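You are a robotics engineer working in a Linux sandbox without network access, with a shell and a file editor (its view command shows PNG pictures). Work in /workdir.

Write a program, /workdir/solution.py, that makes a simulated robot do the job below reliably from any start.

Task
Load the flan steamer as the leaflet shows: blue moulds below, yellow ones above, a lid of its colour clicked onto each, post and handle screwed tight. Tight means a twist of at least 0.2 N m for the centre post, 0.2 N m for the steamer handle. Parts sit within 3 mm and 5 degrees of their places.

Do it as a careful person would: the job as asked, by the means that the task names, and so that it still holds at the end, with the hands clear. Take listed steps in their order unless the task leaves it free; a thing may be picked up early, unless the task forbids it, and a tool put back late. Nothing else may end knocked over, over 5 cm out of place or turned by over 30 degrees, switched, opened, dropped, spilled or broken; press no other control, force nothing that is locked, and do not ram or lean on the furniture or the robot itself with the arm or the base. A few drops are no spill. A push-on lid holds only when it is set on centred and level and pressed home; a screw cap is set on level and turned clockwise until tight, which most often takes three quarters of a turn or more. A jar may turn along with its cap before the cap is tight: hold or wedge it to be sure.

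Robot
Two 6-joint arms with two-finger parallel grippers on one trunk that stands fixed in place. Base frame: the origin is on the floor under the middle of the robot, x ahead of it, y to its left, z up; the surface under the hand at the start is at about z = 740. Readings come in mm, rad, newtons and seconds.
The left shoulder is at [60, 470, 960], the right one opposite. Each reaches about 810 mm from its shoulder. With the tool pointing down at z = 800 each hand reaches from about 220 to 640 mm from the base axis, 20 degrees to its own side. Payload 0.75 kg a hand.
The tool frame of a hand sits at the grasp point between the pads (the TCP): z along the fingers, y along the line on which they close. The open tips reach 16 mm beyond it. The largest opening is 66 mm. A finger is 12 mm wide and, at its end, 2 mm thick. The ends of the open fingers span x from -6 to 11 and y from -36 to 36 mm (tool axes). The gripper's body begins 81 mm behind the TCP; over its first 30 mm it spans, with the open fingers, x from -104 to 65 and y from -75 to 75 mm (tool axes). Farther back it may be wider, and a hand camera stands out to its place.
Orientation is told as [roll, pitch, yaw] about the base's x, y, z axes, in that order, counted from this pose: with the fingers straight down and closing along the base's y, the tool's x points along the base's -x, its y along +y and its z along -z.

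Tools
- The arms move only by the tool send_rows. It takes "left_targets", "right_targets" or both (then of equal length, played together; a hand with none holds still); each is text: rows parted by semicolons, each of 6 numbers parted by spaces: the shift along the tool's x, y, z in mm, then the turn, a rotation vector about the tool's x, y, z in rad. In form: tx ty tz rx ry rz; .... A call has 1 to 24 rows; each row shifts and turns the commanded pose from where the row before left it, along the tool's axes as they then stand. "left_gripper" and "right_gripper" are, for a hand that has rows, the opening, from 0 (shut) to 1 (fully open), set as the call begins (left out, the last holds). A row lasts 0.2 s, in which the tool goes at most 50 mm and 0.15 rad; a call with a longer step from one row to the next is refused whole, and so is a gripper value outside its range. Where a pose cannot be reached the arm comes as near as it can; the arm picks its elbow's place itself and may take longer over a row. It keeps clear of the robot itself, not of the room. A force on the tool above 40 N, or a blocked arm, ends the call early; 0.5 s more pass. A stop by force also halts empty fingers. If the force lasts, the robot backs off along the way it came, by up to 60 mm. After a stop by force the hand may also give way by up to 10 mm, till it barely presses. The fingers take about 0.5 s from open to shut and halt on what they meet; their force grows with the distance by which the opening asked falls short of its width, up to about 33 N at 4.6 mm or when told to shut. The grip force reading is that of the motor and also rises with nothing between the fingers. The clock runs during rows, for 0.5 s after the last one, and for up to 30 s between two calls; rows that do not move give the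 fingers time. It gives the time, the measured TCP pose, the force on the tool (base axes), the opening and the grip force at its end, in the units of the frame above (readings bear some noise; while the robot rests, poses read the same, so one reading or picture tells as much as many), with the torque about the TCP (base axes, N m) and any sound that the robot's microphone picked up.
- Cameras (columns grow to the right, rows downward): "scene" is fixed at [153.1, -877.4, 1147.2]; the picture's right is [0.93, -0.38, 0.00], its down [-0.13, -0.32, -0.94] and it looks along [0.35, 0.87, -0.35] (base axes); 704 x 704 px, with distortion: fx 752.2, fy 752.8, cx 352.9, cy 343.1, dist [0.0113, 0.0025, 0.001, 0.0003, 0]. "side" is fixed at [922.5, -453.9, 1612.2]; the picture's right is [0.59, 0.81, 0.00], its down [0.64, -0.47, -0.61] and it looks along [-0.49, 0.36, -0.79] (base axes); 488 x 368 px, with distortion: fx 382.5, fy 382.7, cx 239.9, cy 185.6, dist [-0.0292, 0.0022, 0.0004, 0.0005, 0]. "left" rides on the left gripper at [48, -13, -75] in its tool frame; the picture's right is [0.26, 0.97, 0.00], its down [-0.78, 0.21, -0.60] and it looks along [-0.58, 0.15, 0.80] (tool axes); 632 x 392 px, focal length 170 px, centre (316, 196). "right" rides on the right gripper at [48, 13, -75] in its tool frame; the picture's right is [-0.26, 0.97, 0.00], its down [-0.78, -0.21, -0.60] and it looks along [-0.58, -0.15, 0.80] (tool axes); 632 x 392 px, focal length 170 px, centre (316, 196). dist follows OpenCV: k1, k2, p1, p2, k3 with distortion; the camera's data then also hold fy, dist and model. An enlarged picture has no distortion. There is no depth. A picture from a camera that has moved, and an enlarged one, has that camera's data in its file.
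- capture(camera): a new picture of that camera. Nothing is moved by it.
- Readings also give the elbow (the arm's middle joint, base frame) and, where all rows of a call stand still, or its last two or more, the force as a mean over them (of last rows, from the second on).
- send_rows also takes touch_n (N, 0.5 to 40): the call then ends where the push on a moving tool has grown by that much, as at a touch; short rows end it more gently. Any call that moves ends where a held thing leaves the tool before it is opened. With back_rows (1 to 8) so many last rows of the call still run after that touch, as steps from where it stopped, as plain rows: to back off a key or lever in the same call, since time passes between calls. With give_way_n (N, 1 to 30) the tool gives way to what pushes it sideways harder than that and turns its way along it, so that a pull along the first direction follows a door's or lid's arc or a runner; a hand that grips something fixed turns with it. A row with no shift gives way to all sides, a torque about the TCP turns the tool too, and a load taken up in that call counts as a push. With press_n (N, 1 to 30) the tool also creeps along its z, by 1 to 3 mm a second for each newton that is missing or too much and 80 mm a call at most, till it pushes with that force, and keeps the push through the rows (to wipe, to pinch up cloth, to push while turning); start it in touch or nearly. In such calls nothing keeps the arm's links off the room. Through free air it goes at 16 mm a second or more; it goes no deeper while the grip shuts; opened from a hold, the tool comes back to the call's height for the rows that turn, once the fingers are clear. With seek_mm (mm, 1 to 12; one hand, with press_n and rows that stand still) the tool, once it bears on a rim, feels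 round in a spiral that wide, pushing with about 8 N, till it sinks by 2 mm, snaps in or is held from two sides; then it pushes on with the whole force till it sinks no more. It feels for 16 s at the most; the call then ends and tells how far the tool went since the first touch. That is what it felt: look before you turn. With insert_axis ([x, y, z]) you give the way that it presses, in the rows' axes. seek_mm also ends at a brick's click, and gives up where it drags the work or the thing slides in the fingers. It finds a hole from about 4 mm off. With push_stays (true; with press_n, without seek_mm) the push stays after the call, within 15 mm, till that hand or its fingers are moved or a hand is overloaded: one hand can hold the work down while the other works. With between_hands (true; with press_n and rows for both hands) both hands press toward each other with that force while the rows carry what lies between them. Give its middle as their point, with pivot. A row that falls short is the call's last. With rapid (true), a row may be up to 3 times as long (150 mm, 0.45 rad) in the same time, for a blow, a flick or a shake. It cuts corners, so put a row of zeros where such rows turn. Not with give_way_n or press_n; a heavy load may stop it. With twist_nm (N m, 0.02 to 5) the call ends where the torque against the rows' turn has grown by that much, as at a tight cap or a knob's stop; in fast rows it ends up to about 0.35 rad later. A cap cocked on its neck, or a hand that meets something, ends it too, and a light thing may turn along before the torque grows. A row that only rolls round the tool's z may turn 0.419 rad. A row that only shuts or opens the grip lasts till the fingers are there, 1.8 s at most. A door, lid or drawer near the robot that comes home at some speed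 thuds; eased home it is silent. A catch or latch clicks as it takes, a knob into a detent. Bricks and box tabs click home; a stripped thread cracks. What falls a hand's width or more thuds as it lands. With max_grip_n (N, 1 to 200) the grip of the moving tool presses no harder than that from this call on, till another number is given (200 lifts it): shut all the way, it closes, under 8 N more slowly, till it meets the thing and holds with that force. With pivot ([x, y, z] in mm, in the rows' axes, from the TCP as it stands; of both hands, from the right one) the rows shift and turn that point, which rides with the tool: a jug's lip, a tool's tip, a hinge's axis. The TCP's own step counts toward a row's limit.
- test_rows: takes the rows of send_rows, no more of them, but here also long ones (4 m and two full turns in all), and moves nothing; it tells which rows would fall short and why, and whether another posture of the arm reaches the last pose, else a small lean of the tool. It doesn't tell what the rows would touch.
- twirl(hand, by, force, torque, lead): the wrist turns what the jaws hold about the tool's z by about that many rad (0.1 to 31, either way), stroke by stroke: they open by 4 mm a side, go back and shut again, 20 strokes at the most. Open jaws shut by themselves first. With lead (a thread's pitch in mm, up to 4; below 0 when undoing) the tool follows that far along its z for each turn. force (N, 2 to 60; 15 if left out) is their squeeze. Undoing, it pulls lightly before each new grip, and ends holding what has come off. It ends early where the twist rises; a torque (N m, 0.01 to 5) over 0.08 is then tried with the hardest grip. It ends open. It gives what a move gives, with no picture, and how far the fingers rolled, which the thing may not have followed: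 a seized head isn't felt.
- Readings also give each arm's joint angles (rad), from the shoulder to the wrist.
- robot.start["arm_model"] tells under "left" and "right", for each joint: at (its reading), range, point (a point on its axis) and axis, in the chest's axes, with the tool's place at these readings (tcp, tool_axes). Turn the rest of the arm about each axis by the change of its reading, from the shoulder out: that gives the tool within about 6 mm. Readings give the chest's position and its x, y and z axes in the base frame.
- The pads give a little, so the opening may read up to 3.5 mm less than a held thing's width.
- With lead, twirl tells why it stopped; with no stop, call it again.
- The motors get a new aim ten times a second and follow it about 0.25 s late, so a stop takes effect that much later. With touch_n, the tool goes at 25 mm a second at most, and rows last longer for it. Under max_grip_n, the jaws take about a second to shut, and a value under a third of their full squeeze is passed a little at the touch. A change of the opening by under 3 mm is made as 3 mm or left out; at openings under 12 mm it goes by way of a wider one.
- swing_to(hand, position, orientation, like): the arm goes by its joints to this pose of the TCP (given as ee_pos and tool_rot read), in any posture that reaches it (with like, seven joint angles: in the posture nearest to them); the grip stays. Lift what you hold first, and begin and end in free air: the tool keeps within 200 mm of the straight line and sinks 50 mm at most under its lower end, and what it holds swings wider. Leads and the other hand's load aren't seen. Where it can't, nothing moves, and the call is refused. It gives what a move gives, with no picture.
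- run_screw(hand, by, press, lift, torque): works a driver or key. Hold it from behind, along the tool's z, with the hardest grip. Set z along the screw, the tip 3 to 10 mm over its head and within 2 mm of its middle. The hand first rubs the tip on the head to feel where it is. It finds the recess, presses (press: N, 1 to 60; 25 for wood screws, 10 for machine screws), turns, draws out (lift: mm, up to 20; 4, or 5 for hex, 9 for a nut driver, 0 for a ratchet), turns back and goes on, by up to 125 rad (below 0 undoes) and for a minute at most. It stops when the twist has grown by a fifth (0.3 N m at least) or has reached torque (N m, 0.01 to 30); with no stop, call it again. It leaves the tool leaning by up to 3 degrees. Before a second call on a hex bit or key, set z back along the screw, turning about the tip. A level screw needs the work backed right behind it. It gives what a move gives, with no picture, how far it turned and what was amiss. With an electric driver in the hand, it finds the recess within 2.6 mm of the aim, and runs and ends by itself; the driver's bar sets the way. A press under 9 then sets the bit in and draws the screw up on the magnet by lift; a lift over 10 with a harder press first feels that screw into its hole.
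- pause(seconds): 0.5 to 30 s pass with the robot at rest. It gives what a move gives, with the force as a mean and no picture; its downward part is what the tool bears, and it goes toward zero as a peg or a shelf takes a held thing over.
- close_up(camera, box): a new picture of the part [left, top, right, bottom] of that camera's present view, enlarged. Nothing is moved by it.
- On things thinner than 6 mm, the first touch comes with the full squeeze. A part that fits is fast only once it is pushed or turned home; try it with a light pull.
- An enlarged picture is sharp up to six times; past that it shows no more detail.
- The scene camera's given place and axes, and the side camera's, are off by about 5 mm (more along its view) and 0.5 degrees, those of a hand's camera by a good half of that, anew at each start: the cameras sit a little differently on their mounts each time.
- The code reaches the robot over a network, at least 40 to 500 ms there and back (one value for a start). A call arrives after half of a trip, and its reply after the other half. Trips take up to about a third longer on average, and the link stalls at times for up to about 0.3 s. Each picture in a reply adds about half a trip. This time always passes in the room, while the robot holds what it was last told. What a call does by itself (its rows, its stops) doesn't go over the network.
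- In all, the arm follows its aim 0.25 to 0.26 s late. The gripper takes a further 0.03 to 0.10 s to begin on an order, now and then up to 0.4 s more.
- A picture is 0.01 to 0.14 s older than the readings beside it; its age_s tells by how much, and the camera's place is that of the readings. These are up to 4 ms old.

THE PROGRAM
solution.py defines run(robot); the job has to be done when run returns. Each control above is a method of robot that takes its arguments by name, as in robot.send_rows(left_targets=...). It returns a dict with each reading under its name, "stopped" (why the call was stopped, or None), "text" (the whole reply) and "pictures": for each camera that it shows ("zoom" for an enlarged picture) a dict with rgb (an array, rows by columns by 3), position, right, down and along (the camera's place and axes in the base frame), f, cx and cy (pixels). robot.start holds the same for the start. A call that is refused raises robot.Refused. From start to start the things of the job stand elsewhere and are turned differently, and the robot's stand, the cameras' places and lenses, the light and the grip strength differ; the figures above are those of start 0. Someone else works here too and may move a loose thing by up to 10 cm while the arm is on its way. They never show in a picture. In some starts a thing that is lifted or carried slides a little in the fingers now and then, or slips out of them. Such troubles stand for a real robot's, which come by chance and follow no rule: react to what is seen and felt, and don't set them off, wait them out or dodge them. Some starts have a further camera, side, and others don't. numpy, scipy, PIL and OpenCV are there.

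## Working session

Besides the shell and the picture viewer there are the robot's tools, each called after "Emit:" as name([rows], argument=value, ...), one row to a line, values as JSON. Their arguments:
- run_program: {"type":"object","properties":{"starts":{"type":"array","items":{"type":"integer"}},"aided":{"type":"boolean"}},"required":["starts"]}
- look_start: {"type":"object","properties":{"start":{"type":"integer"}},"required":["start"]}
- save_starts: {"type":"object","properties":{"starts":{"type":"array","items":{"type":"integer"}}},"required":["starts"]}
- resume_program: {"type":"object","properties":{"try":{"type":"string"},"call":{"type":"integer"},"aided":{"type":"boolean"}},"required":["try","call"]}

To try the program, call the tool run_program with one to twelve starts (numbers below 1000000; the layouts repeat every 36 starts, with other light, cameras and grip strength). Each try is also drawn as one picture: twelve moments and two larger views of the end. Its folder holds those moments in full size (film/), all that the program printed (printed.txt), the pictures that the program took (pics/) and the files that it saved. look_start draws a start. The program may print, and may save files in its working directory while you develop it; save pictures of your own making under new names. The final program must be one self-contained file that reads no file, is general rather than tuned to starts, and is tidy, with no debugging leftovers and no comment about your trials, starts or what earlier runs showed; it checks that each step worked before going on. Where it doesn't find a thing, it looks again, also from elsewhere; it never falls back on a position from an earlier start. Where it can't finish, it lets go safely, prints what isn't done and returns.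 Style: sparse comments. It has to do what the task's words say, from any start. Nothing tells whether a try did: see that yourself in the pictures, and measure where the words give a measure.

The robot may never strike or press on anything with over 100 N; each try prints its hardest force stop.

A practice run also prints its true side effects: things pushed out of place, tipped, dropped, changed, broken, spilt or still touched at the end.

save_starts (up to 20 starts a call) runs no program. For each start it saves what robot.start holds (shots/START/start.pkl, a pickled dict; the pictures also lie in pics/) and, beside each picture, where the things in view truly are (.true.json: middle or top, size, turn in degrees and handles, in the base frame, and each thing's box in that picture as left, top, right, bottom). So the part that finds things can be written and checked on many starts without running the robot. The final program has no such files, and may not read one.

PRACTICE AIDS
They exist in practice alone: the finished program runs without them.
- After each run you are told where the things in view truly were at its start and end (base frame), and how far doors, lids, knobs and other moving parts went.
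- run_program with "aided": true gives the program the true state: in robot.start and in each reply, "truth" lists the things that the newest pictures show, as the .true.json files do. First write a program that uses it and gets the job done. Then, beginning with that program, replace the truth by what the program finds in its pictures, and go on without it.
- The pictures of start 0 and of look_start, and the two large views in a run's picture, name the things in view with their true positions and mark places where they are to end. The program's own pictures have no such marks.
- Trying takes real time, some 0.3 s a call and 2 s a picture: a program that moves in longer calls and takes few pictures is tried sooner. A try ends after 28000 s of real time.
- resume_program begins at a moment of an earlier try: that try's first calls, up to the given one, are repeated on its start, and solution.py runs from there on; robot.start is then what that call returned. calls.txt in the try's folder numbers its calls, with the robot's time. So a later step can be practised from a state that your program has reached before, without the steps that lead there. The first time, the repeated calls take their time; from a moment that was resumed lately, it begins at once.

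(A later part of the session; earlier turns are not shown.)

```bash
cd /workdir/dev; cat full.py hooks.py build.py lg.sh play.py dbg.py; python build.py full.py; wc ../solution.py
```

```text
def compare(job, reply):
    T = reply.get('truth', [])
    for t in job.things:
        c = apply(t.pose, [0, 0, t.shape.height / 2]); u = min(T, key=lambda u: apart(u['centre'], c)) if T else None
        log('THING', t.kind.name, t.at, 'yaw %.1f' % (yaw_of(t.pose) / DEG), *((u['name'], c - u['centre']) if u and apart(u['centre'], c) < 45 else ()))
_log, TROUBLES = log, []
def log(*a, **k):
    _log(*a, **k)
    if a[0] == "TROUBLE":
        TROUBLES.append(str(a[1])[:28])
        if TROUBLES[-6:].count(TROUBLES[-1]) >= 4 and "slipped" not in TROUBLES[-1] + str(a[1]): raise SystemExit
_mark = mark
def mark(job, name):
    if name == "finding the parts": compare(job, job.robot.start)
    log("TRUTH", *["%s(%.1f %.1f %.1f y%.1f t%.1f)" % (t["name"].split()[-1], t["centre"][0], t["centre"][1], t["foot_top_z"][0], t["yaw"], t["tilt"]) for t in job.robot.seen if apart(t["centre"], job.pan.at) < 100])
    _mark(job, name)
    if "STOP" in globals() and STOP(job): raise SystemExit
def run(robot):
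    job = restore(robot) if "STATE" in globals() else Job(Counted(robot))
    try:
        undone = job.work()
    except SystemExit:
        return print("stopped")
    job.withdraw()
    r = snap(job.robot, "end", job.pan.at + [0, 0, 100], 260)
    print(f"Not done: {undone}" if undone else "The steamer is loaded.", "t", job.left.reply["time"], "calls", job.robot.calls)


import pickle, time
from PIL import Image
np.set_printoptions(linewidth=220, suppress=True, precision=1)
LOG = open("log.txt", "w")
COUNT = [0]


def log(*a, level=1):
    print(*[round(float(v), 2) if isinstance(v, (float, np.floating)) else v for v in a], file=LOG, flush=True)


def show(name, *fits):
    COUNT[0] += 1
    im = None
    for f in fits:
        im = overlay(f, None, im)
    cv2.putText(im, "%d %s " % (COUNT[0], name) + " ".join("%.2f/%d" % (f.share, f.count) for f in fits), (4, im.shape[0] - 6), 0, 0.5, (255, 255, 0))
    Image.fromarray(im).save("v%03d.jpg" % COUNT[0], quality=88)
    log("  v%03d" % COUNT[0], name, *["| %s lean %.1f yaw %.1f sh %.2f n %d" % (f.pose[:3, 3], lean_of(f.pose) / DEG, yaw_of(f.pose) / DEG, f.share, f.count) for f in fits])


FITS = []
_view_init, _fit_init, _show = View.__init__, Fit.__init__, show
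def _vi(self, picture, pose, hidden=()):
    _view_init(self, picture, pose, hidden); self.src = (list(picture["position"]), picture["f"], picture["cx"], picture["cy"]); self.hidden = hidden
def _fi(self, view, pose, parts, others=(), *a, **k):
    self.args = (pose, a, k, view.pose); _fit_init(self, view, pose, parts, others, *a, **k)
View.__init__, Fit.__init__ = _vi, _fi
def show(name, f):
    _show(name, f)
    nm = lambda L: [([k.name for k in ALL_KINDS() if k.shape is s][0], p) for s, p in L]
    with open("fits.pkl", "ab") as o:
        pickle.dump(dict(n=COUNT[0], name=name, src=f.view.src, hidden=f.view.hidden, args=f.args, parts=nm(f.parts), others=nm(f.others), pose=f.pose, share=f.share), o)


def snap(robot, name, centre, size=160, camera="scene"):
    p = robot.start["pictures"][camera]
    d = np.array(centre) - p["position"]
    z = d @ p["along"]
    u, v, h = p["cx"] + p["f"] * (d @ p["right"]) / z, p["cy"] + p["f"] * (d @ p["down"]) / z, p["f"] * size / z / 2
    r = robot.close_up(camera=camera, box=[int(u - h), int(v - h), int(u - h) + int(2 * h), int(v - h) + int(2 * h)])
    COUNT[0] += 1
    im = r["pictures"]["zoom"]["rgb"].copy()
    cv2.putText(im, "%d %s" % (COUNT[0], name), (4, 16), 0, 0.6, (255, 255, 0))
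    Image.fromarray(im).save("s%03d.jpg" % COUNT[0], quality=88)
    return r


RECORDS = []


def record(arm, r):
    extra = [l for l in r["text"].split("\n") if not l.startswith(("left_", "right_", "time", "chest", "left joints", "right joints", "truth"))]
    if extra and hasattr(arm, "aim"):
        log("  TEXT", r["time"], extra, [k for k in r if not k.startswith(("left", "right", "time", "chest")) and k not in ("text", "stopped", "pictures", "truth")])
    if hasattr(arm, "aim"):
        RECORDS.append((arm.name, r["time"], arm.q, arm.aim.copy(), arm.jacobian(arm.q, arm.fk(arm.q)[:3, 3]), r[arm.name + "_wrist_force"], r[arm.name + "_ft_torque"]))
        pickle.dump(RECORDS, open("records.pkl", "wb"))


class Counted:
    def __init__(self, robot, calls=0):
        self.inner, self.start, self.Refused, self.calls, self.spent = robot, robot.start, robot.Refused, calls, {}
        self.seen = []

    def __getattr__(self, name):
        def call(**kw):
            t = time.time()
            r = getattr(self.inner, name)(**kw)
            self.calls += 1
            if r.get("truth") and r.get("pictures"): self.seen = r["truth"]
            s = self.spent.setdefault(name, [0, 0]); s[0] += 1; s[1] += round(time.time() - t, 2)
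            return r
        return call


def plain(x, seen):
    """Object graph -> picklable data that names its classes."""
    if isinstance(x, Kind):
        return ("kind", x.name)
    if isinstance(x, Shape):
        return ("shape", [k.name for k in ALL_KINDS() if k.shape is x][0])
    if isinstance(x, Counted):
        return ("robot",)
    if type(x).__name__ in ("Job", "Bench", "Arm", "Thing", "Seat"):
        if id(x) not in seen:
            seen[id(x)] = None
            seen[id(x)] = (type(x).__name__, {k: plain(v, seen) for k, v in vars(x).items() if k != "reply"})
        return ("obj", id(x))
    if isinstance(x, (list, tuple)):
        return ("seq", [plain(v, seen) for v in x])
    if isinstance(x, dict):
        return ("dict", [(plain(k, seen), plain(v, seen)) for k, v in x.items()])
    return ("val", x)


def ALL_KINDS():
    return [v for v in globals().values() if isinstance(v, Kind)] + [*MOULD_KINDS.values(), *LID_KINDS.values()]


def mark(job, name):
    seen = {}
    root = plain(job, seen)
    start = dict(job.robot.start); start["pictures"] = {k: dict(v, rgb=v["rgb"].shape) for k, v in start["pictures"].items()}
    pickle.dump((root, seen, start, job.robot.calls, COUNT[0]), open("state%d.pkl" % job.robot.calls, "wb"))
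    log("MARK", name, "call", job.robot.calls, "t", job.left.reply["time"] if job.left.reply["time"] > job.right.reply["time"] else job.right.reply["time"], {k: (v[0], round(v[1])) for k, v in job.robot.spent.items()})


def restore(robot):
    import base64, zlib
    root, seen, start, calls, COUNT[0] = pickle.loads(zlib.decompress(base64.b64decode(STATE)))
    start["pictures"] = {k: dict(v, rgb=np.zeros(v["rgb"], np.uint8)) for k, v in start["pictures"].items()}
    robot = Counted(robot, calls); robot.start = start
    made = {i: object.__new__(globals()[c]) for i, (c, _) in seen.items()}
    def build(x):
        t = x[0]
        if t in ("kind", "shape"):
            k = [k for k in ALL_KINDS() if k.name == x[1]][0]
            return k if t == "kind" else k.shape
        return robot if t == "robot" else made[x[1]] if t == "obj" else [build(v) for v in x[1]] if t == "seq" else {build(k): build(v) for k, v in x[1]} if t == "dict" else x[1]
    for i, (c, d) in seen.items():
        vars(made[i]).update({k: build(v) for k, v in d.items()})
    job = build(root)
    r = robot.pause(seconds=0.5)
    for a in job.arms:
        a.take(r)
    return job
import sys,re
final='final' in sys.argv; extra=[a for a in sys.argv[1:] if a.endswith('.py')]
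rd=lambda f:open('/workdir/dev/'+f).read()
s=rd('p1_vision.py')+rd('p2_arm.py')+rd('p3_task.py')+rd('p4_job.py')
if final: s=''.join(l for l in s.splitlines(True) if not l.rstrip().endswith('#D'))
else: s+='\n\n'+rd('dbg.py')+rd('hooks.py')+''.join('\n\n'+rd(e) for e in extra)
for a in sys.argv[1:]:
    if a.endswith('.pkl'):
        import base64,zlib; s+='\nSTATE = %r\n'%base64.b64encode(zlib.compress(open(a,'rb').read()))
compile(s,'solution.py','exec'); open('/workdir/solution.py','w').write(s); print(len(s.splitlines()),'lines')
#!/bin/bash
grep -v "TEXT\|^   slid\|  move\|TRUTH\|   settle " /workdir/runs/$1/log.txt | sed 's/ {.swing_to.*//' | cut -c1-${2:-170}
import re,sys,numpy as np
for d in sys.argv[1:]:
    print('==',d); last=None; ev=''
    for l in open(d+'/log.txt'):
        if l.startswith(('MOUNT','ALIGN','TIGHTEN','RELAY')): ev=' '.join(l.split()[:3])+' '+(re.search(r'(left|right) tilt \d+',l) or [''])[0]
        if l.startswith('   press') and 'True' in l: ev+=' press '+l[l.index('['):l.index(']')+1]
        if l.startswith('TRUTH'):
            T=[(n,*map(float,v)) for n,*v in re.findall(r'(\w+)\(([-\d.]+) ([-\d.]+) ([-\d.]+) y([-\d.]+) t([-\d.]+)\)',l)]
            out=[]
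            for r in [t for t in T if t[0]=='rack']:
                s='rack%d(%d,%d y%d t%d)'%(r[3],r[1],r[2],(r[4]+90+60)%120-60,r[5]); ms=[]
                for m in [t for t in T if t[0]=='mould' and abs(t[3]-r[3]-3)<10]:
                    dx,dy=m[1]-r[1],m[2]-r[2]; a=np.degrees(np.arctan2(dy,dx)); ms.append((round(a/120)%3,'[%d: r%+.1f t%+.1f z%d tilt%d]'%(round(a/120)%3,np.hypot(dx,dy)-52,np.radians((a-r[4]-90+60)%120-60)*52,m[3]-r[3],m[5])))
                out.append(s+' '+' '.join(m for _,m in sorted(ms)))
            o=' || '.join(out)
            if o!=last and o: print(ev.ljust(58),o)
            last=o
def overlay(fit, text='', im=None):
    v=fit.view
    if im is None:
        im=np.clip(v.rgb*1.15,0,255).astype(np.uint8)
        im[(v.free==0)&(np.indices(v.free.shape).sum(0)%6==0)]=(90,0,90)
    P,N,C=fit.edges()
    if len(P):
        uv=v.project(P); off=v.match(uv,N,C,3); sc=v.scale(P.mean(0))
        for (x,y),o,c in zip(uv,off,C):
            col=(255,0,0) if np.isnan(o) or abs(o)>max(1,0.3*sc) else (0,255,0) if c.any() else (0,255,255)
            cv2.rectangle(im,(int(x),int(y)),(int(x)+1,int(y)+1),col,-1)
    if text is not None:
        cv2.putText(im,'%s sh %.2f n %d'%(text,fit.share,fit.count),(4,im.shape[0]-6),0,0.45,(255,255,0))
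    return im
1886 lines
 1886 11862 97479 ../solution.py
```

Emit:
run_program(starts=[6,9,11,14,17,0,3,5,7,8], aided=true)

```text
start 6: the program ran to its end; ended at 465 s after 366 calls; force stops 0; side effects: none; picture: runs/023_start6/film.png
truly, at the start (base frame, mm): steamer pan middle [440.0, 80.0, 764.0], turned -90.0 degrees; flan rack middle [495.0, 319.0, 750.0], turned -65.0 degrees; flan mould middle [297.0, 142.0, 762.0], turned -99.0 degrees; flan mould middle [423.0, -96.0, 762.0], turned 3.0 degrees; flan mould middle [572.0, 498.0, 762.0], turned 72.0 degrees; flan rack middle [578.0, -163.0, 750.0], turned 165.0 degrees; flan mould middle [328.0, -124.0, 762.0], turned -87.0 degrees; flan mould middle [321.0, 353.0, 762.0], turned -66.0 degrees; flan mould middle [405.0, -277.0, 762.0], turned -169.0 degrees; flan lid middle [304.0, -332.0, 752.0], turned 25.0 degrees; flan lid middle [445.0, 548.0, 752.0], turned 109.0 degrees; flan lid middle [688.0, -328.0, 752.0], turned 159.0 degrees; centre post middle [583.0, 97.0, 803.0], turned -92.0 degrees; flan lid middle [348.0, 542.0, 752.0], turned -177.0 degrees; flan lid middle [507.0, -388.0, 752.0], turned -133.0 degrees; flan lid middle [667.0, 473.0, 752.0], turned -111.0 degrees
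truly, at the end (base frame, mm): steamer pan middle [440.0, 80.0, 764.0], turned -90.0 degrees; flan rack middle [495.0, 319.0, 750.0], turned -65.0 degrees; flan mould middle [414.0, 126.0, 783.0], turned -95.0 degrees; flan mould middle [415.0, 35.0, 783.0], turned 15.0 degrees; flan mould middle [491.0, 80.0, 783.0], turned 28.0 degrees; flan rack middle [440.0, 80.0, 768.0], turned 150.0 degrees; flan mould middle [328.0, -124.0, 762.0], turned -87.0 degrees; flan mould middle [321.0, 353.0, 762.0], turned -66.0 degrees; flan mould middle [405.0, -277.0, 762.0], turned -169.0 degrees; flan lid middle [491.0, 80.0, 813.0], turned 80.0 degrees; flan lid middle [414.0, 126.0, 813.0], turned 55.0 degrees; flan lid middle [415.0, 35.0, 813.0], turned -158.0 degrees; centre post middle [381.0, 68.0, 776.0], turned -89.0 degrees; flan lid middle [348.0, 542.0, 752.0], turned -177.0 degrees; flan lid middle [507.0, -388.0, 752.0], turned -133.0 degrees; flan lid middle [667.0, 473.0, 752.0], turned -111.0 degrees
While setting a post in its place: the post slipped out of the fingers.
While setting a post in its place: the post is not where it was.
While setting a post in its place: the post doesn't sit in its place.
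While setting a post in its place: the post can't be taken where it lies.
While setting a post in its place: the post can't be taken where it lies.
While setting a post in its place: the post can't be taken where it lies.
While setting a post in its place: the post can't be taken where it lies.
stopped

start 9: the program ran to its end; ended at 1225 s after 749 calls; force stops 0; side effects: none; picture: runs/023_start9/film.png
truly, at the start (base frame, mm): steamer pan middle [490.0, 30.0, 764.0], turned -90.0 degrees; flan rack middle [556.0, 279.0, 750.0], turned 112.0 degrees; flan mould middle [347.0, 83.0, 762.0], turned -100.0 degrees; flan mould middle [704.0, -326.0, 762.0], turned -157.0 degrees; flan mould middle [357.0, 395.0, 762.0], turned -179.0 degrees; flan rack middle [544.0, -230.0, 750.0], turned -88.0 degrees; flan mould middle [335.0, -54.0, 762.0], turned -92.0 degrees; flan mould middle [355.0, 200.0, 762.0], turned -73.0 degrees; flan mould middle [387.0, -228.0, 762.0], turned -100.0 degrees; flan lid middle [394.0, -414.0, 752.0], turned -144.0 degrees; flan lid middle [515.0, 494.0, 752.0], turned 106.0 degrees; flan lid middle [685.0, -459.0, 752.0], turned 28.0 degrees; centre post middle [666.0, 100.0, 803.0], turned -95.0 degrees; flan lid middle [413.0, 519.0, 752.0], turned 134.0 degrees; flan lid middle [541.0, -450.0, 752.0], turned 25.0 degrees; flan lid middle [614.0, 463.0, 752.0], turned 161.0 degrees
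truly, at the end (base frame, mm): steamer pan middle [489.0, 31.0, 764.0], turned -90.0 degrees; flan rack middle [491.0, 31.0, 856.0], turned 28.0 degrees; flan mould middle [464.0, 74.0, 783.0], turned -99.0 degrees; flan mould middle [466.0, -15.0, 783.0], turned -118.0 degrees; flan mould middle [543.0, 33.0, 783.0], turned 118.0 degrees; flan rack middle [490.0, 29.0, 768.0], turned -89.0 degrees; flan mould middle [466.0, 76.0, 871.0], turned -88.0 degrees; flan mould middle [541.0, 30.0, 871.0], turned -107.0 degrees; flan mould middle [461.0, -13.0, 871.0], turned -88.0 degrees; flan lid middle [543.0, 33.0, 813.0], turned -80.0 degrees; flan lid middle [464.0, 74.0, 813.0], turned 49.0 degrees; flan lid middle [466.0, -15.0, 813.0], turned 78.0 degrees; centre post middle [489.0, 31.0, 827.0], turned -136.0 degrees; flan lid middle [541.0, 30.0, 900.0], turned 114.0 degrees; flan lid middle [461.0, -13.0, 900.0], turned 75.0 degrees; flan lid middle [466.0, 76.0, 900.0], turned 104.0 degrees
The steamer is loaded. t 1223.9 calls 749

start 11: the program ran to its end; ended at 738 s after 611 calls; force stops 0; side effects: none; picture: runs/023_start11/film.png
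truly, at the start (base frame, mm): steamer pan middle [440.0, 80.0, 764.0], turned -90.0 degrees; flan rack middle [552.0, 390.0, 750.0], turned -3.0 degrees; flan mould middle [429.0, 242.0, 762.0], turned -72.0 degrees; flan mould middle [338.0, -190.0, 762.0], turned -6.0 degrees; flan mould middle [594.0, 164.0, 762.0], turned 18.0 degrees; flan rack middle [513.0, -186.0, 750.0], turned -3.0 degrees; flan mould middle [334.0, -86.0, 762.0], turned -59.0 degrees; flan mould middle [322.0, 279.0, 762.0], turned -98.0 degrees; flan mould middle [317.0, -419.0, 762.0], turned 70.0 degrees; flan lid middle [463.0, -390.0, 752.0], turned -127.0 degrees; flan lid middle [428.0, 580.0, 752.0], turned -40.0 degrees; flan lid middle [590.0, -346.0, 752.0], turned -17.0 degrees; centre post middle [602.0, 78.0, 803.0], turned -92.0 degrees; flan lid middle [371.0, 464.0, 752.0], turned -170.0 degrees; flan lid middle [338.0, -313.0, 752.0], turned -78.0 degrees; flan lid middle [644.0, 539.0, 752.0], turned 145.0 degrees
truly, at the end (base frame, mm): steamer pan middle [439.0, 80.0, 764.0], turned -90.0 degrees; flan rack middle [439.0, 79.0, 856.0], turned -97.0 degrees; flan mould middle [490.0, 80.0, 783.0], turned -82.0 degrees; flan mould middle [413.0, 34.0, 783.0], turned 4.0 degrees; flan mould middle [415.0, 124.0, 783.0], turned -3.0 degrees; flan rack middle [440.0, 80.0, 768.0], turned 30.0 degrees; flan mould middle [418.0, 129.0, 871.0], turned -49.0 degrees; flan mould middle [489.0, 74.0, 871.0], turned -116.0 degrees; flan mould middle [407.0, 38.0, 871.0], turned 143.0 degrees; flan lid middle [415.0, 124.0, 813.0], turned -54.0 degrees; flan lid middle [490.0, 80.0, 813.0], turned -99.0 degrees; flan lid middle [413.0, 34.0, 813.0], turned 27.0 degrees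; centre post middle [439.0, 80.0, 827.0], turned -130.0 degrees; flan lid middle [489.0, 74.0, 900.0], turned 131.0 degrees; flan lid middle [407.0, 38.0, 900.0], turned -28.0 degrees; flan lid middle [418.0, 129.0, 900.0], turned 83.0 degrees
The steamer is loaded. t 737.8 calls 611

start 14: the program ran to its end; ended at 872 s after 665 calls; force stops 0; side effects: none; picture: runs/023_start14/film.png
truly, at the start (base frame, mm): steamer pan middle [440.0, 80.0, 764.0], turned -90.0 degrees; flan rack middle [521.0, 318.0, 750.0], turned -176.0 degrees; flan mould middle [289.0, 237.0, 762.0], turned -93.0 degrees; flan mould middle [343.0, -200.0, 762.0], turned 78.0 degrees; flan mould middle [294.0, 436.0, 762.0], turned -83.0 degrees; flan rack middle [505.0, -160.0, 750.0], turned -11.0 degrees; flan mould middle [308.0, -66.0, 762.0], turned -90.0 degrees; flan mould middle [329.0, 343.0, 762.0], turned -88.0 degrees; flan mould middle [462.0, -423.0, 762.0], turned 12.0 degrees; flan lid middle [351.0, -331.0, 752.0], turned 156.0 degrees; flan lid middle [493.0, 580.0, 752.0], turned -92.0 degrees; flan lid middle [567.0, -399.0, 752.0], turned 167.0 degrees; centre post middle [606.0, 166.0, 803.0], turned -88.0 degrees; flan lid middle [357.0, 526.0, 752.0], turned 7.0 degrees; flan lid middle [473.0, -325.0, 752.0], turned -99.0 degrees; flan lid middle [455.0, 468.0, 752.0], turned 157.0 degrees
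truly, at the end (base frame, mm): steamer pan middle [438.0, 82.0, 764.0], turned -90.0 degrees; flan rack middle [437.0, 81.0, 856.0], turned 153.0 degrees; flan mould middle [412.0, 127.0, 783.0], turned -95.0 degrees; flan mould middle [413.0, 36.0, 783.0], turned 94.0 degrees; flan mould middle [489.0, 83.0, 783.0], turned -114.0 degrees; flan rack middle [439.0, 82.0, 768.0], turned 31.0 degrees; flan mould middle [411.0, 125.0, 871.0], turned -79.0 degrees; flan mould middle [488.0, 84.0, 871.0], turned -108.0 degrees; flan mould middle [413.0, 34.0, 871.0], turned 59.0 degrees; flan lid middle [489.0, 83.0, 813.0], turned -148.0 degrees; flan lid middle [412.0, 127.0, 813.0], turned -151.0 degrees; flan lid middle [413.0, 36.0, 813.0], turned -144.0 degrees; centre post middle [438.0, 82.0, 827.0], turned -129.0 degrees; flan lid middle [411.0, 125.0, 900.0], turned -50.0 degrees; flan lid middle [413.0, 34.0, 900.0], turned -87.0 degrees; flan lid middle [488.0, 84.0, 900.0], turned 110.0 degrees
The steamer is loaded. t 871.4 calls 665

start 17: the program ran to its end; ended at 719 s after 641 calls; force stops 0; side effects: none; picture: runs/023_start17/film.png
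truly, at the start (base frame, mm): steamer pan middle [440.0, 80.0, 764.0], turned -90.0 degrees; flan rack middle [512.0, 317.0, 750.0], turned -17.0 degrees; flan mould middle [292.0, 163.0, 762.0], turned -88.0 degrees; flan mould middle [390.0, -172.0, 762.0], turned -112.0 degrees; flan mould middle [359.0, 403.0, 762.0], turned -73.0 degrees; flan rack middle [551.0, -159.0, 750.0], turned -3.0 degrees; flan mould middle [385.0, -86.0, 762.0], turned -166.0 degrees; flan mould middle [303.0, 304.0, 762.0], turned -94.0 degrees; flan mould middle [384.0, -277.0, 762.0], turned -119.0 degrees; flan lid middle [329.0, -388.0, 752.0], turned -75.0 degrees; flan lid middle [426.0, 513.0, 752.0], turned -102.0 degrees; flan lid middle [645.0, -320.0, 752.0], turned 156.0 degrees; centre post middle [584.0, 135.0, 803.0], turned -90.0 degrees; flan lid middle [313.0, 521.0, 752.0], turned 61.0 degrees; flan lid middle [485.0, -340.0, 752.0], turned -40.0 degrees; flan lid middle [563.0, 472.0, 752.0], turned -86.0 degrees
truly, at the end (base frame, mm): steamer pan middle [437.0, 83.0, 764.0], turned -91.0 degrees; flan rack middle [436.0, 82.0, 856.0], turned -96.0 degrees; flan mould middle [411.0, 127.0, 783.0], turned -90.0 degrees; flan mould middle [412.0, 36.0, 783.0], turned -92.0 degrees; flan mould middle [488.0, 83.0, 783.0], turned -98.0 degrees; flan rack middle [438.0, 83.0, 768.0], turned 31.0 degrees; flan mould middle [413.0, 131.0, 871.0], turned 165.0 degrees; flan mould middle [486.0, 77.0, 871.0], turned -109.0 degrees; flan mould middle [404.0, 40.0, 871.0], turned -125.0 degrees; flan lid middle [488.0, 83.0, 813.0], turned -7.0 degrees; flan lid middle [411.0, 127.0, 813.0], turned -162.0 degrees; flan lid middle [412.0, 36.0, 813.0], turned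 -155.0 degrees; centre post middle [437.0, 83.0, 827.0], turned -123.0 degrees; flan lid middle [486.0, 77.0, 901.0], turned 53.0 degrees; flan lid middle [404.0, 40.0, 901.0], turned -14.0 degrees; flan lid middle [413.0, 131.0, 901.0], turned -140.0 degrees
The steamer is loaded. t 718.5 calls 641

start 0: the program ran to its end; ended at 814 s after 693 calls; force stops 0; side effects: none; picture: runs/023_start0/film.png
truly, at the start (base frame, mm): steamer pan middle [440.0, 80.0, 764.0], turned -90.0 degrees; flan rack middle [510.0, 324.0, 750.0], turned -89.0 degrees; flan mould middle [306.0, 184.0, 762.0], turned -89.0 degrees; flan mould middle [312.0, -145.0, 762.0], turned -89.0 degrees; flan mould middle [359.0, 421.0, 762.0], turned -58.0 degrees; flan rack middle [512.0, -170.0, 750.0], turned -5.0 degrees; flan mould middle [301.0, -53.0, 762.0], turned -88.0 degrees; flan mould middle [301.0, 326.0, 762.0], turned -92.0 degrees; flan mould middle [300.0, -240.0, 762.0], turned -73.0 degrees; flan lid middle [316.0, -363.0, 752.0], turned 139.0 degrees; flan lid middle [578.0, 483.0, 752.0], turned -174.0 degrees; flan lid middle [587.0, -368.0, 752.0], turned -104.0 degrees; centre post middle [626.0, 94.0, 803.0], turned -98.0 degrees; flan lid middle [342.0, 598.0, 752.0], turned -42.0 degrees; flan lid middle [460.0, -343.0, 752.0], turned -107.0 degrees; flan lid middle [462.0, 497.0, 752.0], turned -25.0 degrees
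truly, at the end (base frame, mm): steamer pan middle [439.0, 81.0, 764.0], turned -90.0 degrees; flan rack middle [439.0, 79.0, 856.0], turned -93.0 degrees; flan mould middle [415.0, 126.0, 783.0], turned -89.0 degrees; flan mould middle [412.0, 35.0, 783.0], turned -82.0 degrees; flan mould middle [490.0, 81.0, 783.0], turned -125.0 degrees; flan rack middle [440.0, 81.0, 768.0], turned 30.0 degrees; flan mould middle [417.0, 126.0, 871.0], turned -74.0 degrees; flan mould middle [489.0, 77.0, 871.0], turned -112.0 degrees; flan mould middle [410.0, 36.0, 871.0], turned -100.0 degrees; flan lid middle [412.0, 35.0, 813.0], turned -136.0 degrees; flan lid middle [415.0, 126.0, 813.0], turned 127.0 degrees; flan lid middle [490.0, 81.0, 813.0], turned 1.0 degrees; centre post middle [439.0, 81.0, 827.0], turned -140.0 degrees; flan lid middle [417.0, 126.0, 900.0], turned -122.0 degrees; flan lid middle [410.0, 36.0, 900.0], turned -103.0 degrees; flan lid middle [489.0, 77.0, 900.0], turned -83.0 degrees
While setting a blue mould in its place: the blue mould is not where it was.
While setting a blue lid in its place: the blue lid doesn't go into its place.
While setting a blue lid in its place: the blue lid slipped out of the fingers.
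While setting a blue lid in its place: the left hand can't reach [ 384. -131.  771.].
The steamer is loaded. t 814.3 calls 693

start 3: the program ran to its end; ended at 1131 s after 668 calls; force stops 0; side effects: none; picture: runs/023_start3/film.png
truly, at the start (base frame, mm): steamer pan middle [440.0, 130.0, 764.0], turned -90.0 degrees; flan rack middle [506.0, 356.0, 750.0], turned 83.0 degrees; flan mould middle [294.0, 252.0, 762.0], turned -81.0 degrees; flan mould middle [405.0, -124.0, 762.0], turned -10.0 degrees; flan mould middle [308.0, 450.0, 762.0], turned -81.0 degrees; flan rack middle [568.0, -124.0, 750.0], turned 3.0 degrees; flan mould middle [302.0, -40.0, 762.0], turned -91.0 degrees; flan mould middle [357.0, 350.0, 762.0], turned -68.0 degrees; flan mould middle [377.0, -259.0, 762.0], turned 71.0 degrees; flan lid middle [641.0, -369.0, 752.0], turned 163.0 degrees; flan lid middle [497.0, 539.0, 752.0], turned 121.0 degrees; flan lid middle [599.0, -267.0, 752.0], turned -89.0 degrees; centre post middle [634.0, 149.0, 803.0], turned -90.0 degrees; flan lid middle [371.0, 546.0, 752.0], turned -64.0 degrees; flan lid middle [490.0, -271.0, 752.0], turned -56.0 degrees; flan lid middle [600.0, 580.0, 752.0], turned 80.0 degrees
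truly, at the end (base frame, mm): steamer pan middle [437.0, 131.0, 764.0], turned -91.0 degrees; flan rack middle [438.0, 132.0, 856.0], turned 30.0 degrees; flan mould middle [489.0, 132.0, 783.0], turned -75.0 degrees; flan mould middle [413.0, 86.0, 783.0], turned 7.0 degrees; flan mould middle [413.0, 175.0, 783.0], turned -123.0 degrees; flan rack middle [439.0, 131.0, 768.0], turned 30.0 degrees; flan mould middle [409.0, 177.0, 871.0], turned -52.0 degrees; flan mould middle [487.0, 132.0, 871.0], turned -87.0 degrees; flan mould middle [410.0, 87.0, 871.0], turned 130.0 degrees; flan lid middle [413.0, 86.0, 813.0], turned -154.0 degrees; flan lid middle [413.0, 175.0, 813.0], turned 73.0 degrees; flan lid middle [489.0, 132.0, 813.0], turned -51.0 degrees; centre post middle [437.0, 131.0, 827.0], turned -128.0 degrees; flan lid middle [487.0, 132.0, 900.0], turned -112.0 degrees; flan lid middle [410.0, 87.0, 900.0], turned -53.0 degrees; flan lid middle [409.0, 177.0, 901.0], turned 42.0 degrees
The steamer is loaded. t 1129.5 calls 668

start 5: the program ran to its end; ended at 777 s after 638 calls; force stops 0; side effects: none; picture: runs/023_start5/film.png
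truly, at the start (base frame, mm): steamer pan middle [440.0, 80.0, 764.0], turned -90.0 degrees; flan rack middle [566.0, 322.0, 750.0], turned -71.0 degrees; flan mould middle [302.0, 186.0, 762.0], turned -75.0 degrees; flan mould middle [394.0, -145.0, 762.0], turned 177.0 degrees; flan mould middle [687.0, 504.0, 762.0], turned -59.0 degrees; flan rack middle [553.0, -180.0, 750.0], turned -62.0 degrees; flan mould middle [295.0, -63.0, 762.0], turned -79.0 degrees; flan mould middle [358.0, 294.0, 762.0], turned -77.0 degrees; flan mould middle [299.0, -205.0, 762.0], turned -76.0 degrees; flan lid middle [357.0, -398.0, 752.0], turned -82.0 degrees; flan lid middle [499.0, 594.0, 752.0], turned -3.0 degrees; flan lid middle [714.0, -371.0, 752.0], turned -141.0 degrees; centre post middle [597.0, 97.0, 803.0], turned -93.0 degrees; flan lid middle [384.0, 483.0, 752.0], turned -119.0 degrees; flan lid middle [496.0, -389.0, 752.0], turned -56.0 degrees; flan lid middle [327.0, 612.0, 752.0], turned -171.0 degrees
truly, at the end (base frame, mm): steamer pan middle [438.0, 81.0, 764.0], turned -90.0 degrees; flan rack middle [438.0, 80.0, 856.0], turned -94.0 degrees; flan mould middle [491.0, 84.0, 783.0], turned -63.0 degrees; flan mould middle [414.0, 35.0, 783.0], turned -171.0 degrees; flan mould middle [411.0, 124.0, 783.0], turned -115.0 degrees; flan rack middle [438.0, 79.0, 768.0], turned -87.0 degrees; flan mould middle [415.0, 126.0, 871.0], turned -62.0 degrees; flan mould middle [489.0, 77.0, 871.0], turned -95.0 degrees; flan mould middle [408.0, 38.0, 871.0], turned -72.0 degrees; flan lid middle [411.0, 124.0, 813.0], turned -14.0 degrees; flan lid middle [491.0, 84.0, 813.0], turned -57.0 degrees; flan lid middle [414.0, 35.0, 813.0], turned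 -93.0 degrees; centre post middle [438.0, 81.0, 827.0], turned -136.0 degrees; flan lid middle [415.0, 126.0, 900.0], turned -169.0 degrees; flan lid middle [408.0, 38.0, 900.0], turned -15.0 degrees; flan lid middle [489.0, 77.0, 901.0], turned 111.0 degrees
The steamer is loaded. t 776.9 calls 638

start 7: the program ran to its end; ended at 762 s after 639 calls; force stops 0; side effects: none; picture: runs/023_start7/film.png
truly, at the start (base frame, mm): steamer pan middle [440.0, 80.0, 764.0], turned -90.0 degrees; flan rack middle [544.0, 306.0, 750.0], turned -92.0 degrees; flan mould middle [326.0, 236.0, 762.0], turned -101.0 degrees; flan mould middle [297.0, -156.0, 762.0], turned -21.0 degrees; flan mould middle [393.0, 450.0, 762.0], turned -111.0 degrees; flan rack middle [507.0, -202.0, 750.0], turned -1.0 degrees; flan mould middle [341.0, -70.0, 762.0], turned -90.0 degrees; flan mould middle [308.0, 357.0, 762.0], turned -103.0 degrees; flan mould middle [327.0, -245.0, 762.0], turned -88.0 degrees; flan lid middle [381.0, -391.0, 752.0], turned -87.0 degrees; flan lid middle [471.0, 545.0, 752.0], turned 0.0 degrees; flan lid middle [600.0, -406.0, 752.0], turned 150.0 degrees; centre post middle [591.0, 135.0, 803.0], turned -93.0 degrees; flan lid middle [299.0, 472.0, 752.0], turned -166.0 degrees; flan lid middle [646.0, -231.0, 752.0], turned -91.0 degrees; flan lid middle [735.0, 406.0, 752.0], turned -118.0 degrees
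truly, at the end (base frame, mm): steamer pan middle [438.0, 81.0, 764.0], turned -90.0 degrees; flan rack middle [438.0, 80.0, 856.0], turned -80.0 degrees; flan mould middle [410.0, 125.0, 783.0], turned -96.0 degrees; flan mould middle [415.0, 34.0, 783.0], turned -13.0 degrees; flan mould middle [489.0, 82.0, 783.0], turned -144.0 degrees; flan rack middle [439.0, 81.0, 768.0], turned 32.0 degrees; flan mould middle [404.0, 121.0, 871.0], turned -90.0 degrees; flan mould middle [488.0, 90.0, 871.0], turned -114.0 degrees; flan mould middle [420.0, 32.0, 871.0], turned -91.0 degrees; flan lid middle [489.0, 82.0, 813.0], turned -30.0 degrees; flan lid middle [410.0, 125.0, 813.0], turned -47.0 degrees; flan lid middle [415.0, 34.0, 813.0], turned -156.0 degrees; centre post middle [438.0, 81.0, 827.0], turned -130.0 degrees; flan lid middle [488.0, 90.0, 901.0], turned -145.0 degrees; flan lid middle [420.0, 32.0, 901.0], turned -43.0 degrees; flan lid middle [404.0, 121.0, 901.0], turned -151.0 degrees
The steamer is loaded. t 761.9 calls 639

start 8: the program ran to its end; ended at 825 s after 650 calls; force stops 0; side effects: none; picture: runs/023_start8/film.png
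truly, at the start (base frame, mm): steamer pan middle [440.0, 80.0, 764.0], turned -90.0 degrees; flan rack middle [558.0, 359.0, 750.0], turned 10.0 degrees; flan mould middle [287.0, 250.0, 762.0], turned -90.0 degrees; flan mould middle [314.0, -187.0, 762.0], turned -166.0 degrees; flan mould middle [346.0, 398.0, 762.0], turned -118.0 degrees; flan rack middle [478.0, -170.0, 750.0], turned -5.0 degrees; flan mould middle [294.0, -65.0, 762.0], turned -89.0 degrees; flan mould middle [378.0, 255.0, 762.0], turned -115.0 degrees; flan mould middle [550.0, -404.0, 762.0], turned 17.0 degrees; flan lid middle [370.0, -322.0, 752.0], turned -96.0 degrees; flan lid middle [467.0, 525.0, 752.0], turned -171.0 degrees; flan lid middle [619.0, -315.0, 752.0], turned 81.0 degrees; centre post middle [585.0, 106.0, 803.0], turned -88.0 degrees; flan lid middle [334.0, 545.0, 752.0], turned 146.0 degrees; flan lid middle [457.0, -341.0, 752.0], turned -85.0 degrees; flan lid middle [691.0, 507.0, 752.0], turned 177.0 degrees
truly, at the end (base frame, mm): steamer pan middle [437.0, 82.0, 764.0], turned -91.0 degrees; flan rack middle [438.0, 83.0, 856.0], turned 23.0 degrees; flan mould middle [410.0, 127.0, 783.0], turned -89.0 degrees; flan mould middle [411.0, 36.0, 783.0], turned -160.0 degrees; flan mould middle [488.0, 83.0, 783.0], turned -143.0 degrees; flan rack middle [438.0, 82.0, 768.0], turned 31.0 degrees; flan mould middle [418.0, 130.0, 871.0], turned -78.0 degrees; flan mould middle [488.0, 77.0, 871.0], turned -133.0 degrees; flan mould middle [405.0, 40.0, 871.0], turned 59.0 degrees; flan lid middle [410.0, 127.0, 813.0], turned -52.0 degrees; flan lid middle [488.0, 83.0, 813.0], turned 140.0 degrees; flan lid middle [411.0, 36.0, 813.0], turned 125.0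 degrees; centre post middle [437.0, 82.0, 827.0], turned -127.0 degrees; flan lid middle [488.0, 77.0, 900.0], turned 56.0 degrees; flan lid middle [405.0, 40.0, 901.0], turned -76.0 degrees; flan lid middle [418.0, 130.0, 901.0], turned 124.0 degrees
The steamer is loaded. t 824.7 calls 650
```

```bash
cd /workdir/dev; for s in 7 11 17 8 14 3 9; do echo == $s; python play.py ../runs/023_start$s | tail -9 | sed 's/ \[[0-9]: [^]]*\]//g'; ./lg.sh 023_start$s | grep -A40 "MOUNT handle" | grep "stroke\|twists\|TIGHTEN"; done
```

```text
== 7
MOUNT yellow mould right tilt 20                           rack839(438,80 y4 t4) || rack758(439,81 y2 t0)
MOUNT yellow mould left tilt 20                            rack842(438,80 y3 t3) || rack758(439,81 y2 t0)
MOUNT yellow mould left tilt 5                             rack846(439,80 y3 t0) || rack758(439,81 y2 t0)
MOUNT yellow lid right tilt 25 press [-3.1 -7.4 -6.2]      rack843(439,80 y3 t1) || rack758(439,81 y2 t0)
MOUNT yellow lid left tilt 30 press [-5.9  5.8 -5.7]       rack846(439,80 y2 t0) || rack758(439,81 y2 t0)
MOUNT yellow lid left tilt 15 press [ 2.   7.7 -5.8]       rack844(439,80 y4 t1) || rack758(439,81 y2 t0)
ALIGN -4.69 0                                              rack843(439,80 y4 t2) || rack758(439,81 y2 t0)
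ALIGN -0.42 1                                              rack846(438,80 y4 t0) || rack758(439,81 y2 t0)
MOUNT handle [375. left tilt 15                            rack846(439,80 y4 t0) || rack758(439,81 y2 t0)
TIGHTEN left 0.0 2.75
   stroke 5.5 -2.73 [-0.16, -0.29, 0.1] [-0.   0.9 68.3] None
== 11
ALIGN -0.53 1                                              rack846(439,79 y4 t0)  || rack758(440,80 y0 t0)
MOUNT yellow mould right tilt 20                           rack840(439,79 y5 t3) || rack758(440,80 y0 t0)
MOUNT yellow mould left tilt 15                            rack841(439,79 y5 t3) || rack758(440,80 y0 t0)
MOUNT yellow mould left tilt 10                            rack846(439,80 y5 t0) || rack758(440,80 y0 t0)
MOUNT yellow lid right tilt 20 press [-2.8 -6.  -4.8]      rack845(439,79 y5 t1) || rack758(440,80 y0 t0)
MOUNT yellow lid left tilt 20 press [-6.7  7.1 -8.9]       rack846(439,80 y5 t0) || rack758(440,80 y0 t0)
MOUNT yellow lid left tilt 5 press [ 2.4  3.2 -5.5]        rack845(439,79 y5 t1) || rack758(440,80 y0 t0)
ALIGN -2.04 0                                              rack841(439,79 y3 t3) || rack758(440,80 y0 t0)
ALIGN 1.36 1                                               rack846(439,79 y2 t0) || rack758(440,80 y0 t0)
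TIGHTEN left 0.0 2.75
   stroke 5.5 -2.75 [-0.11, -0.12, 0.08] [-0.9  1.3 70.3] None
   stroke 11.0 -2.74 [-0.18, -0.19, 0.11] [-0.4  0.9 71.3] None
   stroke 16.5 -2.74 [0.28, 0.1, 0.11] [-0.4  0.9 72.4] None
   stroke 22.0 -0.36 [0.05, 0.15, -0.27] [-0.8  1.  74.7] stopped in row 10 (left hand): the torque grew by the amount asked; the commanded pose is now the measured one
   twists [0.26, 0.26, 0.43, 0.4]
== 17
ALIGN -43.0 0                                              rack845(437,81 y3 t1)  || rack758(438,83 y1 t0)
ALIGN -0.25 1                                              rack846(437,81 y3 t0)  || rack758(438,83 y1 t0)
MOUNT yellow mould right tilt 20                           rack843(437,81 y4 t2) || rack758(438,83 y1 t0)
MOUNT yellow mould left tilt 20                            rack843(437,82 y4 t3) || rack758(438,83 y1 t0)
MOUNT yellow mould left tilt 10                            rack846(437,82 y4 t0) || rack758(438,83 y1 t0)
MOUNT yellow lid right tilt 20 press [-4.1 -5.8 -6.8]      rack843(437,81 y4 t1) || rack758(438,83 y1 t0)
MOUNT yellow lid left tilt 15 press [-4.7  5.9 -7.9]       rack846(437,82 y1 t0) || rack758(438,83 y1 t0)
MOUNT yellow lid left tilt 15 press [ 1.2  6.  -4.8]       rack844(437,81 y0 t1) || rack758(438,83 y1 t0)
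ALIGN 1.13 0                                               rack846(436,82 y1 t0) || rack758(438,83 y1 t0)
TIGHTEN left 0.0 2.75
   stroke 5.5 -2.74 [0.01, -0.17, 0.11] [-0.9  0.5 69.3] None
   stroke 11.0 -2.73 [-0.05, 0.05, 0.1] [-0.3  0.3 69.3] None
   stroke 16.5 -2.74 [0.31, 0.02, 0.13] [ 0.2 -0.3 72.2] None
   stroke 22.0 -0.18 [-0.1, -0.02, -0.34] [-0.9  0.7 71. ] stopped in row 9 (left hand): the torque grew by the amount asked; the commanded pose is now the measured one
   twists [0.38, 0.45]
== 8
ALIGN 50.38 0                                              rack846(437,83 y2 t0)  || rack758(438,82 y1 t0)
MOUNT yellow mould right tilt 15                           rack839(438,83 y2 t4) || rack758(438,82 y1 t0)
MOUNT yellow mould left tilt 15                            rack842(437,83 y1 t2) || rack758(438,82 y1 t0)
MOUNT yellow mould left tilt 15                            rack846(438,83 y1 t0) || rack758(438,82 y1 t0)
MOUNT yellow lid right tilt 20 press [-5.2 -7.8 -7.4]      rack846(438,83 y1 t0) || rack758(438,82 y1 t0)
MOUNT yellow lid left tilt 20 press [-5.1  4.9 -5.1]       rack846(438,83 y0 t0) || rack758(438,82 y1 t0)
MOUNT yellow lid left tilt 10 press [ 1.5  8.1 -5.1]       rack845(438,82 y1 t0) || rack758(438,82 y1 t0)
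ALIGN -5.5 0                                               rack844(438,83 y2 t1) || rack758(438,82 y1 t0)
ALIGN 0.99 1                                               rack846(438,83 y2 t0) || rack758(438,82 y1 t0)
TIGHTEN left 0.0 2.75
   stroke 5.5 -2.73 [-0.05, 0.09, 0.12] [-0.  -0.1 72. ] None
   stroke 11.0 -2.73 [-0.14, 0.18, 0.14] [-0.7  0.  71.6] None
   stroke 16.5 -2.74 [-0.24, 0.1, 0.07] [-0.8  0.2 72. ] None
== 14
ALIGN -3.31 0                                              rack846(438,82 y3 t0)  || rack758(439,81 y1 t0)
MOUNT yellow mould right tilt 20                           rack841(437,82 y4 t4) || rack758(439,81 y1 t0)
MOUNT yellow mould left tilt 15                            rack840(437,82 y3 t3) || rack758(439,81 y1 t0)
MOUNT yellow mould left tilt 10                            rack846(438,82 y4 t0) || rack758(439,81 y1 t0)
MOUNT yellow lid right tilt 25 press [-2.1 -5.7 -3.9]      rack846(438,82 y4 t0) || rack758(439,81 y1 t0)
MOUNT yellow lid left tilt 15 press [ 0.6  5.4 -4.2]       rack842(437,82 y4 t2) || rack758(439,81 y1 t0)
MOUNT yellow lid left tilt 10 press [-4.4  2.4 -6. ]       rack844(436,82 y7 t1) || rack758(439,81 y1 t0)
ALIGN -5.01 0                                              rack844(437,81 y4 t1) || rack758(439,81 y1 t0)
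ALIGN -0.54 1                                              rack846(437,81 y4 t0) || rack758(439,81 y1 t0)
TIGHTEN left 0.0 2.75
   stroke 5.5 -2.73 [-0.25, 0.24, 0.1] [-0.5  0.3 72.9] None
   stroke 11.0 -2.74 [-0.4, 0.03, 0.08] [-1.4  1.3 73.4] None
== 3
MOUNT yellow mould right tilt 25                           rack844(439,131 y2 t1) || rack758(440,131 y1 t0)
MOUNT yellow mould left tilt 15                            rack844(438,132 y2 t1) || rack758(440,131 y1 t0)
MOUNT yellow mould left tilt 10                            rack846(439,132 y2 t0) || rack758(440,131 y1 t0)
MOUNT yellow lid right tilt 30 press [-5.1 -8.3 -4.5]      rack843(439,132 y2 t2) || rack758(440,131 y1 t0)
MOUNT yellow lid left tilt 15 press [-4.2  3.7 -4.1]       rack843(439,132 y0 t2) || rack758(440,131 y1 t0)
MOUNT yellow lid left tilt 10 press [ 2.3  7.  -5.4]       rack845(439,131 y-1 t1) || rack758(440,131 y1 t0)
ALIGN 2.67 0                                               rack846(438,132 y1 t0) || rack758(439,131 y1 t0)
ALIGN 2.06 1                                               rack846(438,132 y1 t0) || rack758(439,131 y1 t0)
MOUNT handle [456.8 left tilt 20                           rack846(438,132 y1 t0) || rack758(440,131 y1 t0)
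TIGHTEN left 0.0 2.75
   stroke 5.5 -2.74 [0.32, -0.22, 0.12] [-1.   0.2 62.5] None
   stroke 11.0 -2.74 [0.41, -0.14, 0.09] [-1.1  0.3 61.9] None
== 9
MOUNT yellow mould right tilt 15                           rack839(490,31 y3 t4) || rack758(490,29 y1 t0)
MOUNT yellow mould left tilt 15                            rack842(490,32 y3 t2) || rack758(490,29 y1 t0)
MOUNT yellow mould left tilt 25                            rack846(491,32 y3 t0) || rack758(490,29 y1 t0)
MOUNT yellow lid right tilt 15 press [-4.  -7.2 -8.3]      rack846(491,32 y3 t0) || rack758(490,29 y1 t0)
MOUNT yellow lid left tilt 15 press [-3.4  5.  -6.8]       rack846(491,31 y0 t0) || rack758(490,29 y1 t0)
MOUNT yellow lid left tilt 25 press [ 0.7 10.  -7.8]       rack846(491,31 y3 t0) || rack758(490,29 y1 t0)
ALIGN -6.73 0                                              rack846(491,31 y6 t0) || rack758(490,29 y1 t0)
ALIGN -0.72 1                                              rack846(491,31 y6 t0) || rack758(490,29 y1 t0)
MOUNT handle [ left tilt 30                                rack846(491,31 y6 t0) || rack758(490,29 y1 t0)
TIGHTEN left 35.0 1.0
   stroke 2.0 -1.28 [-0.08, -0.15, 0.11] [ 0.4  2.1 68.6] None
   stroke 4.0 -1.28 [-0.21, -0.24, 0.12] [ 0.2  1.6 69.2] None
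```

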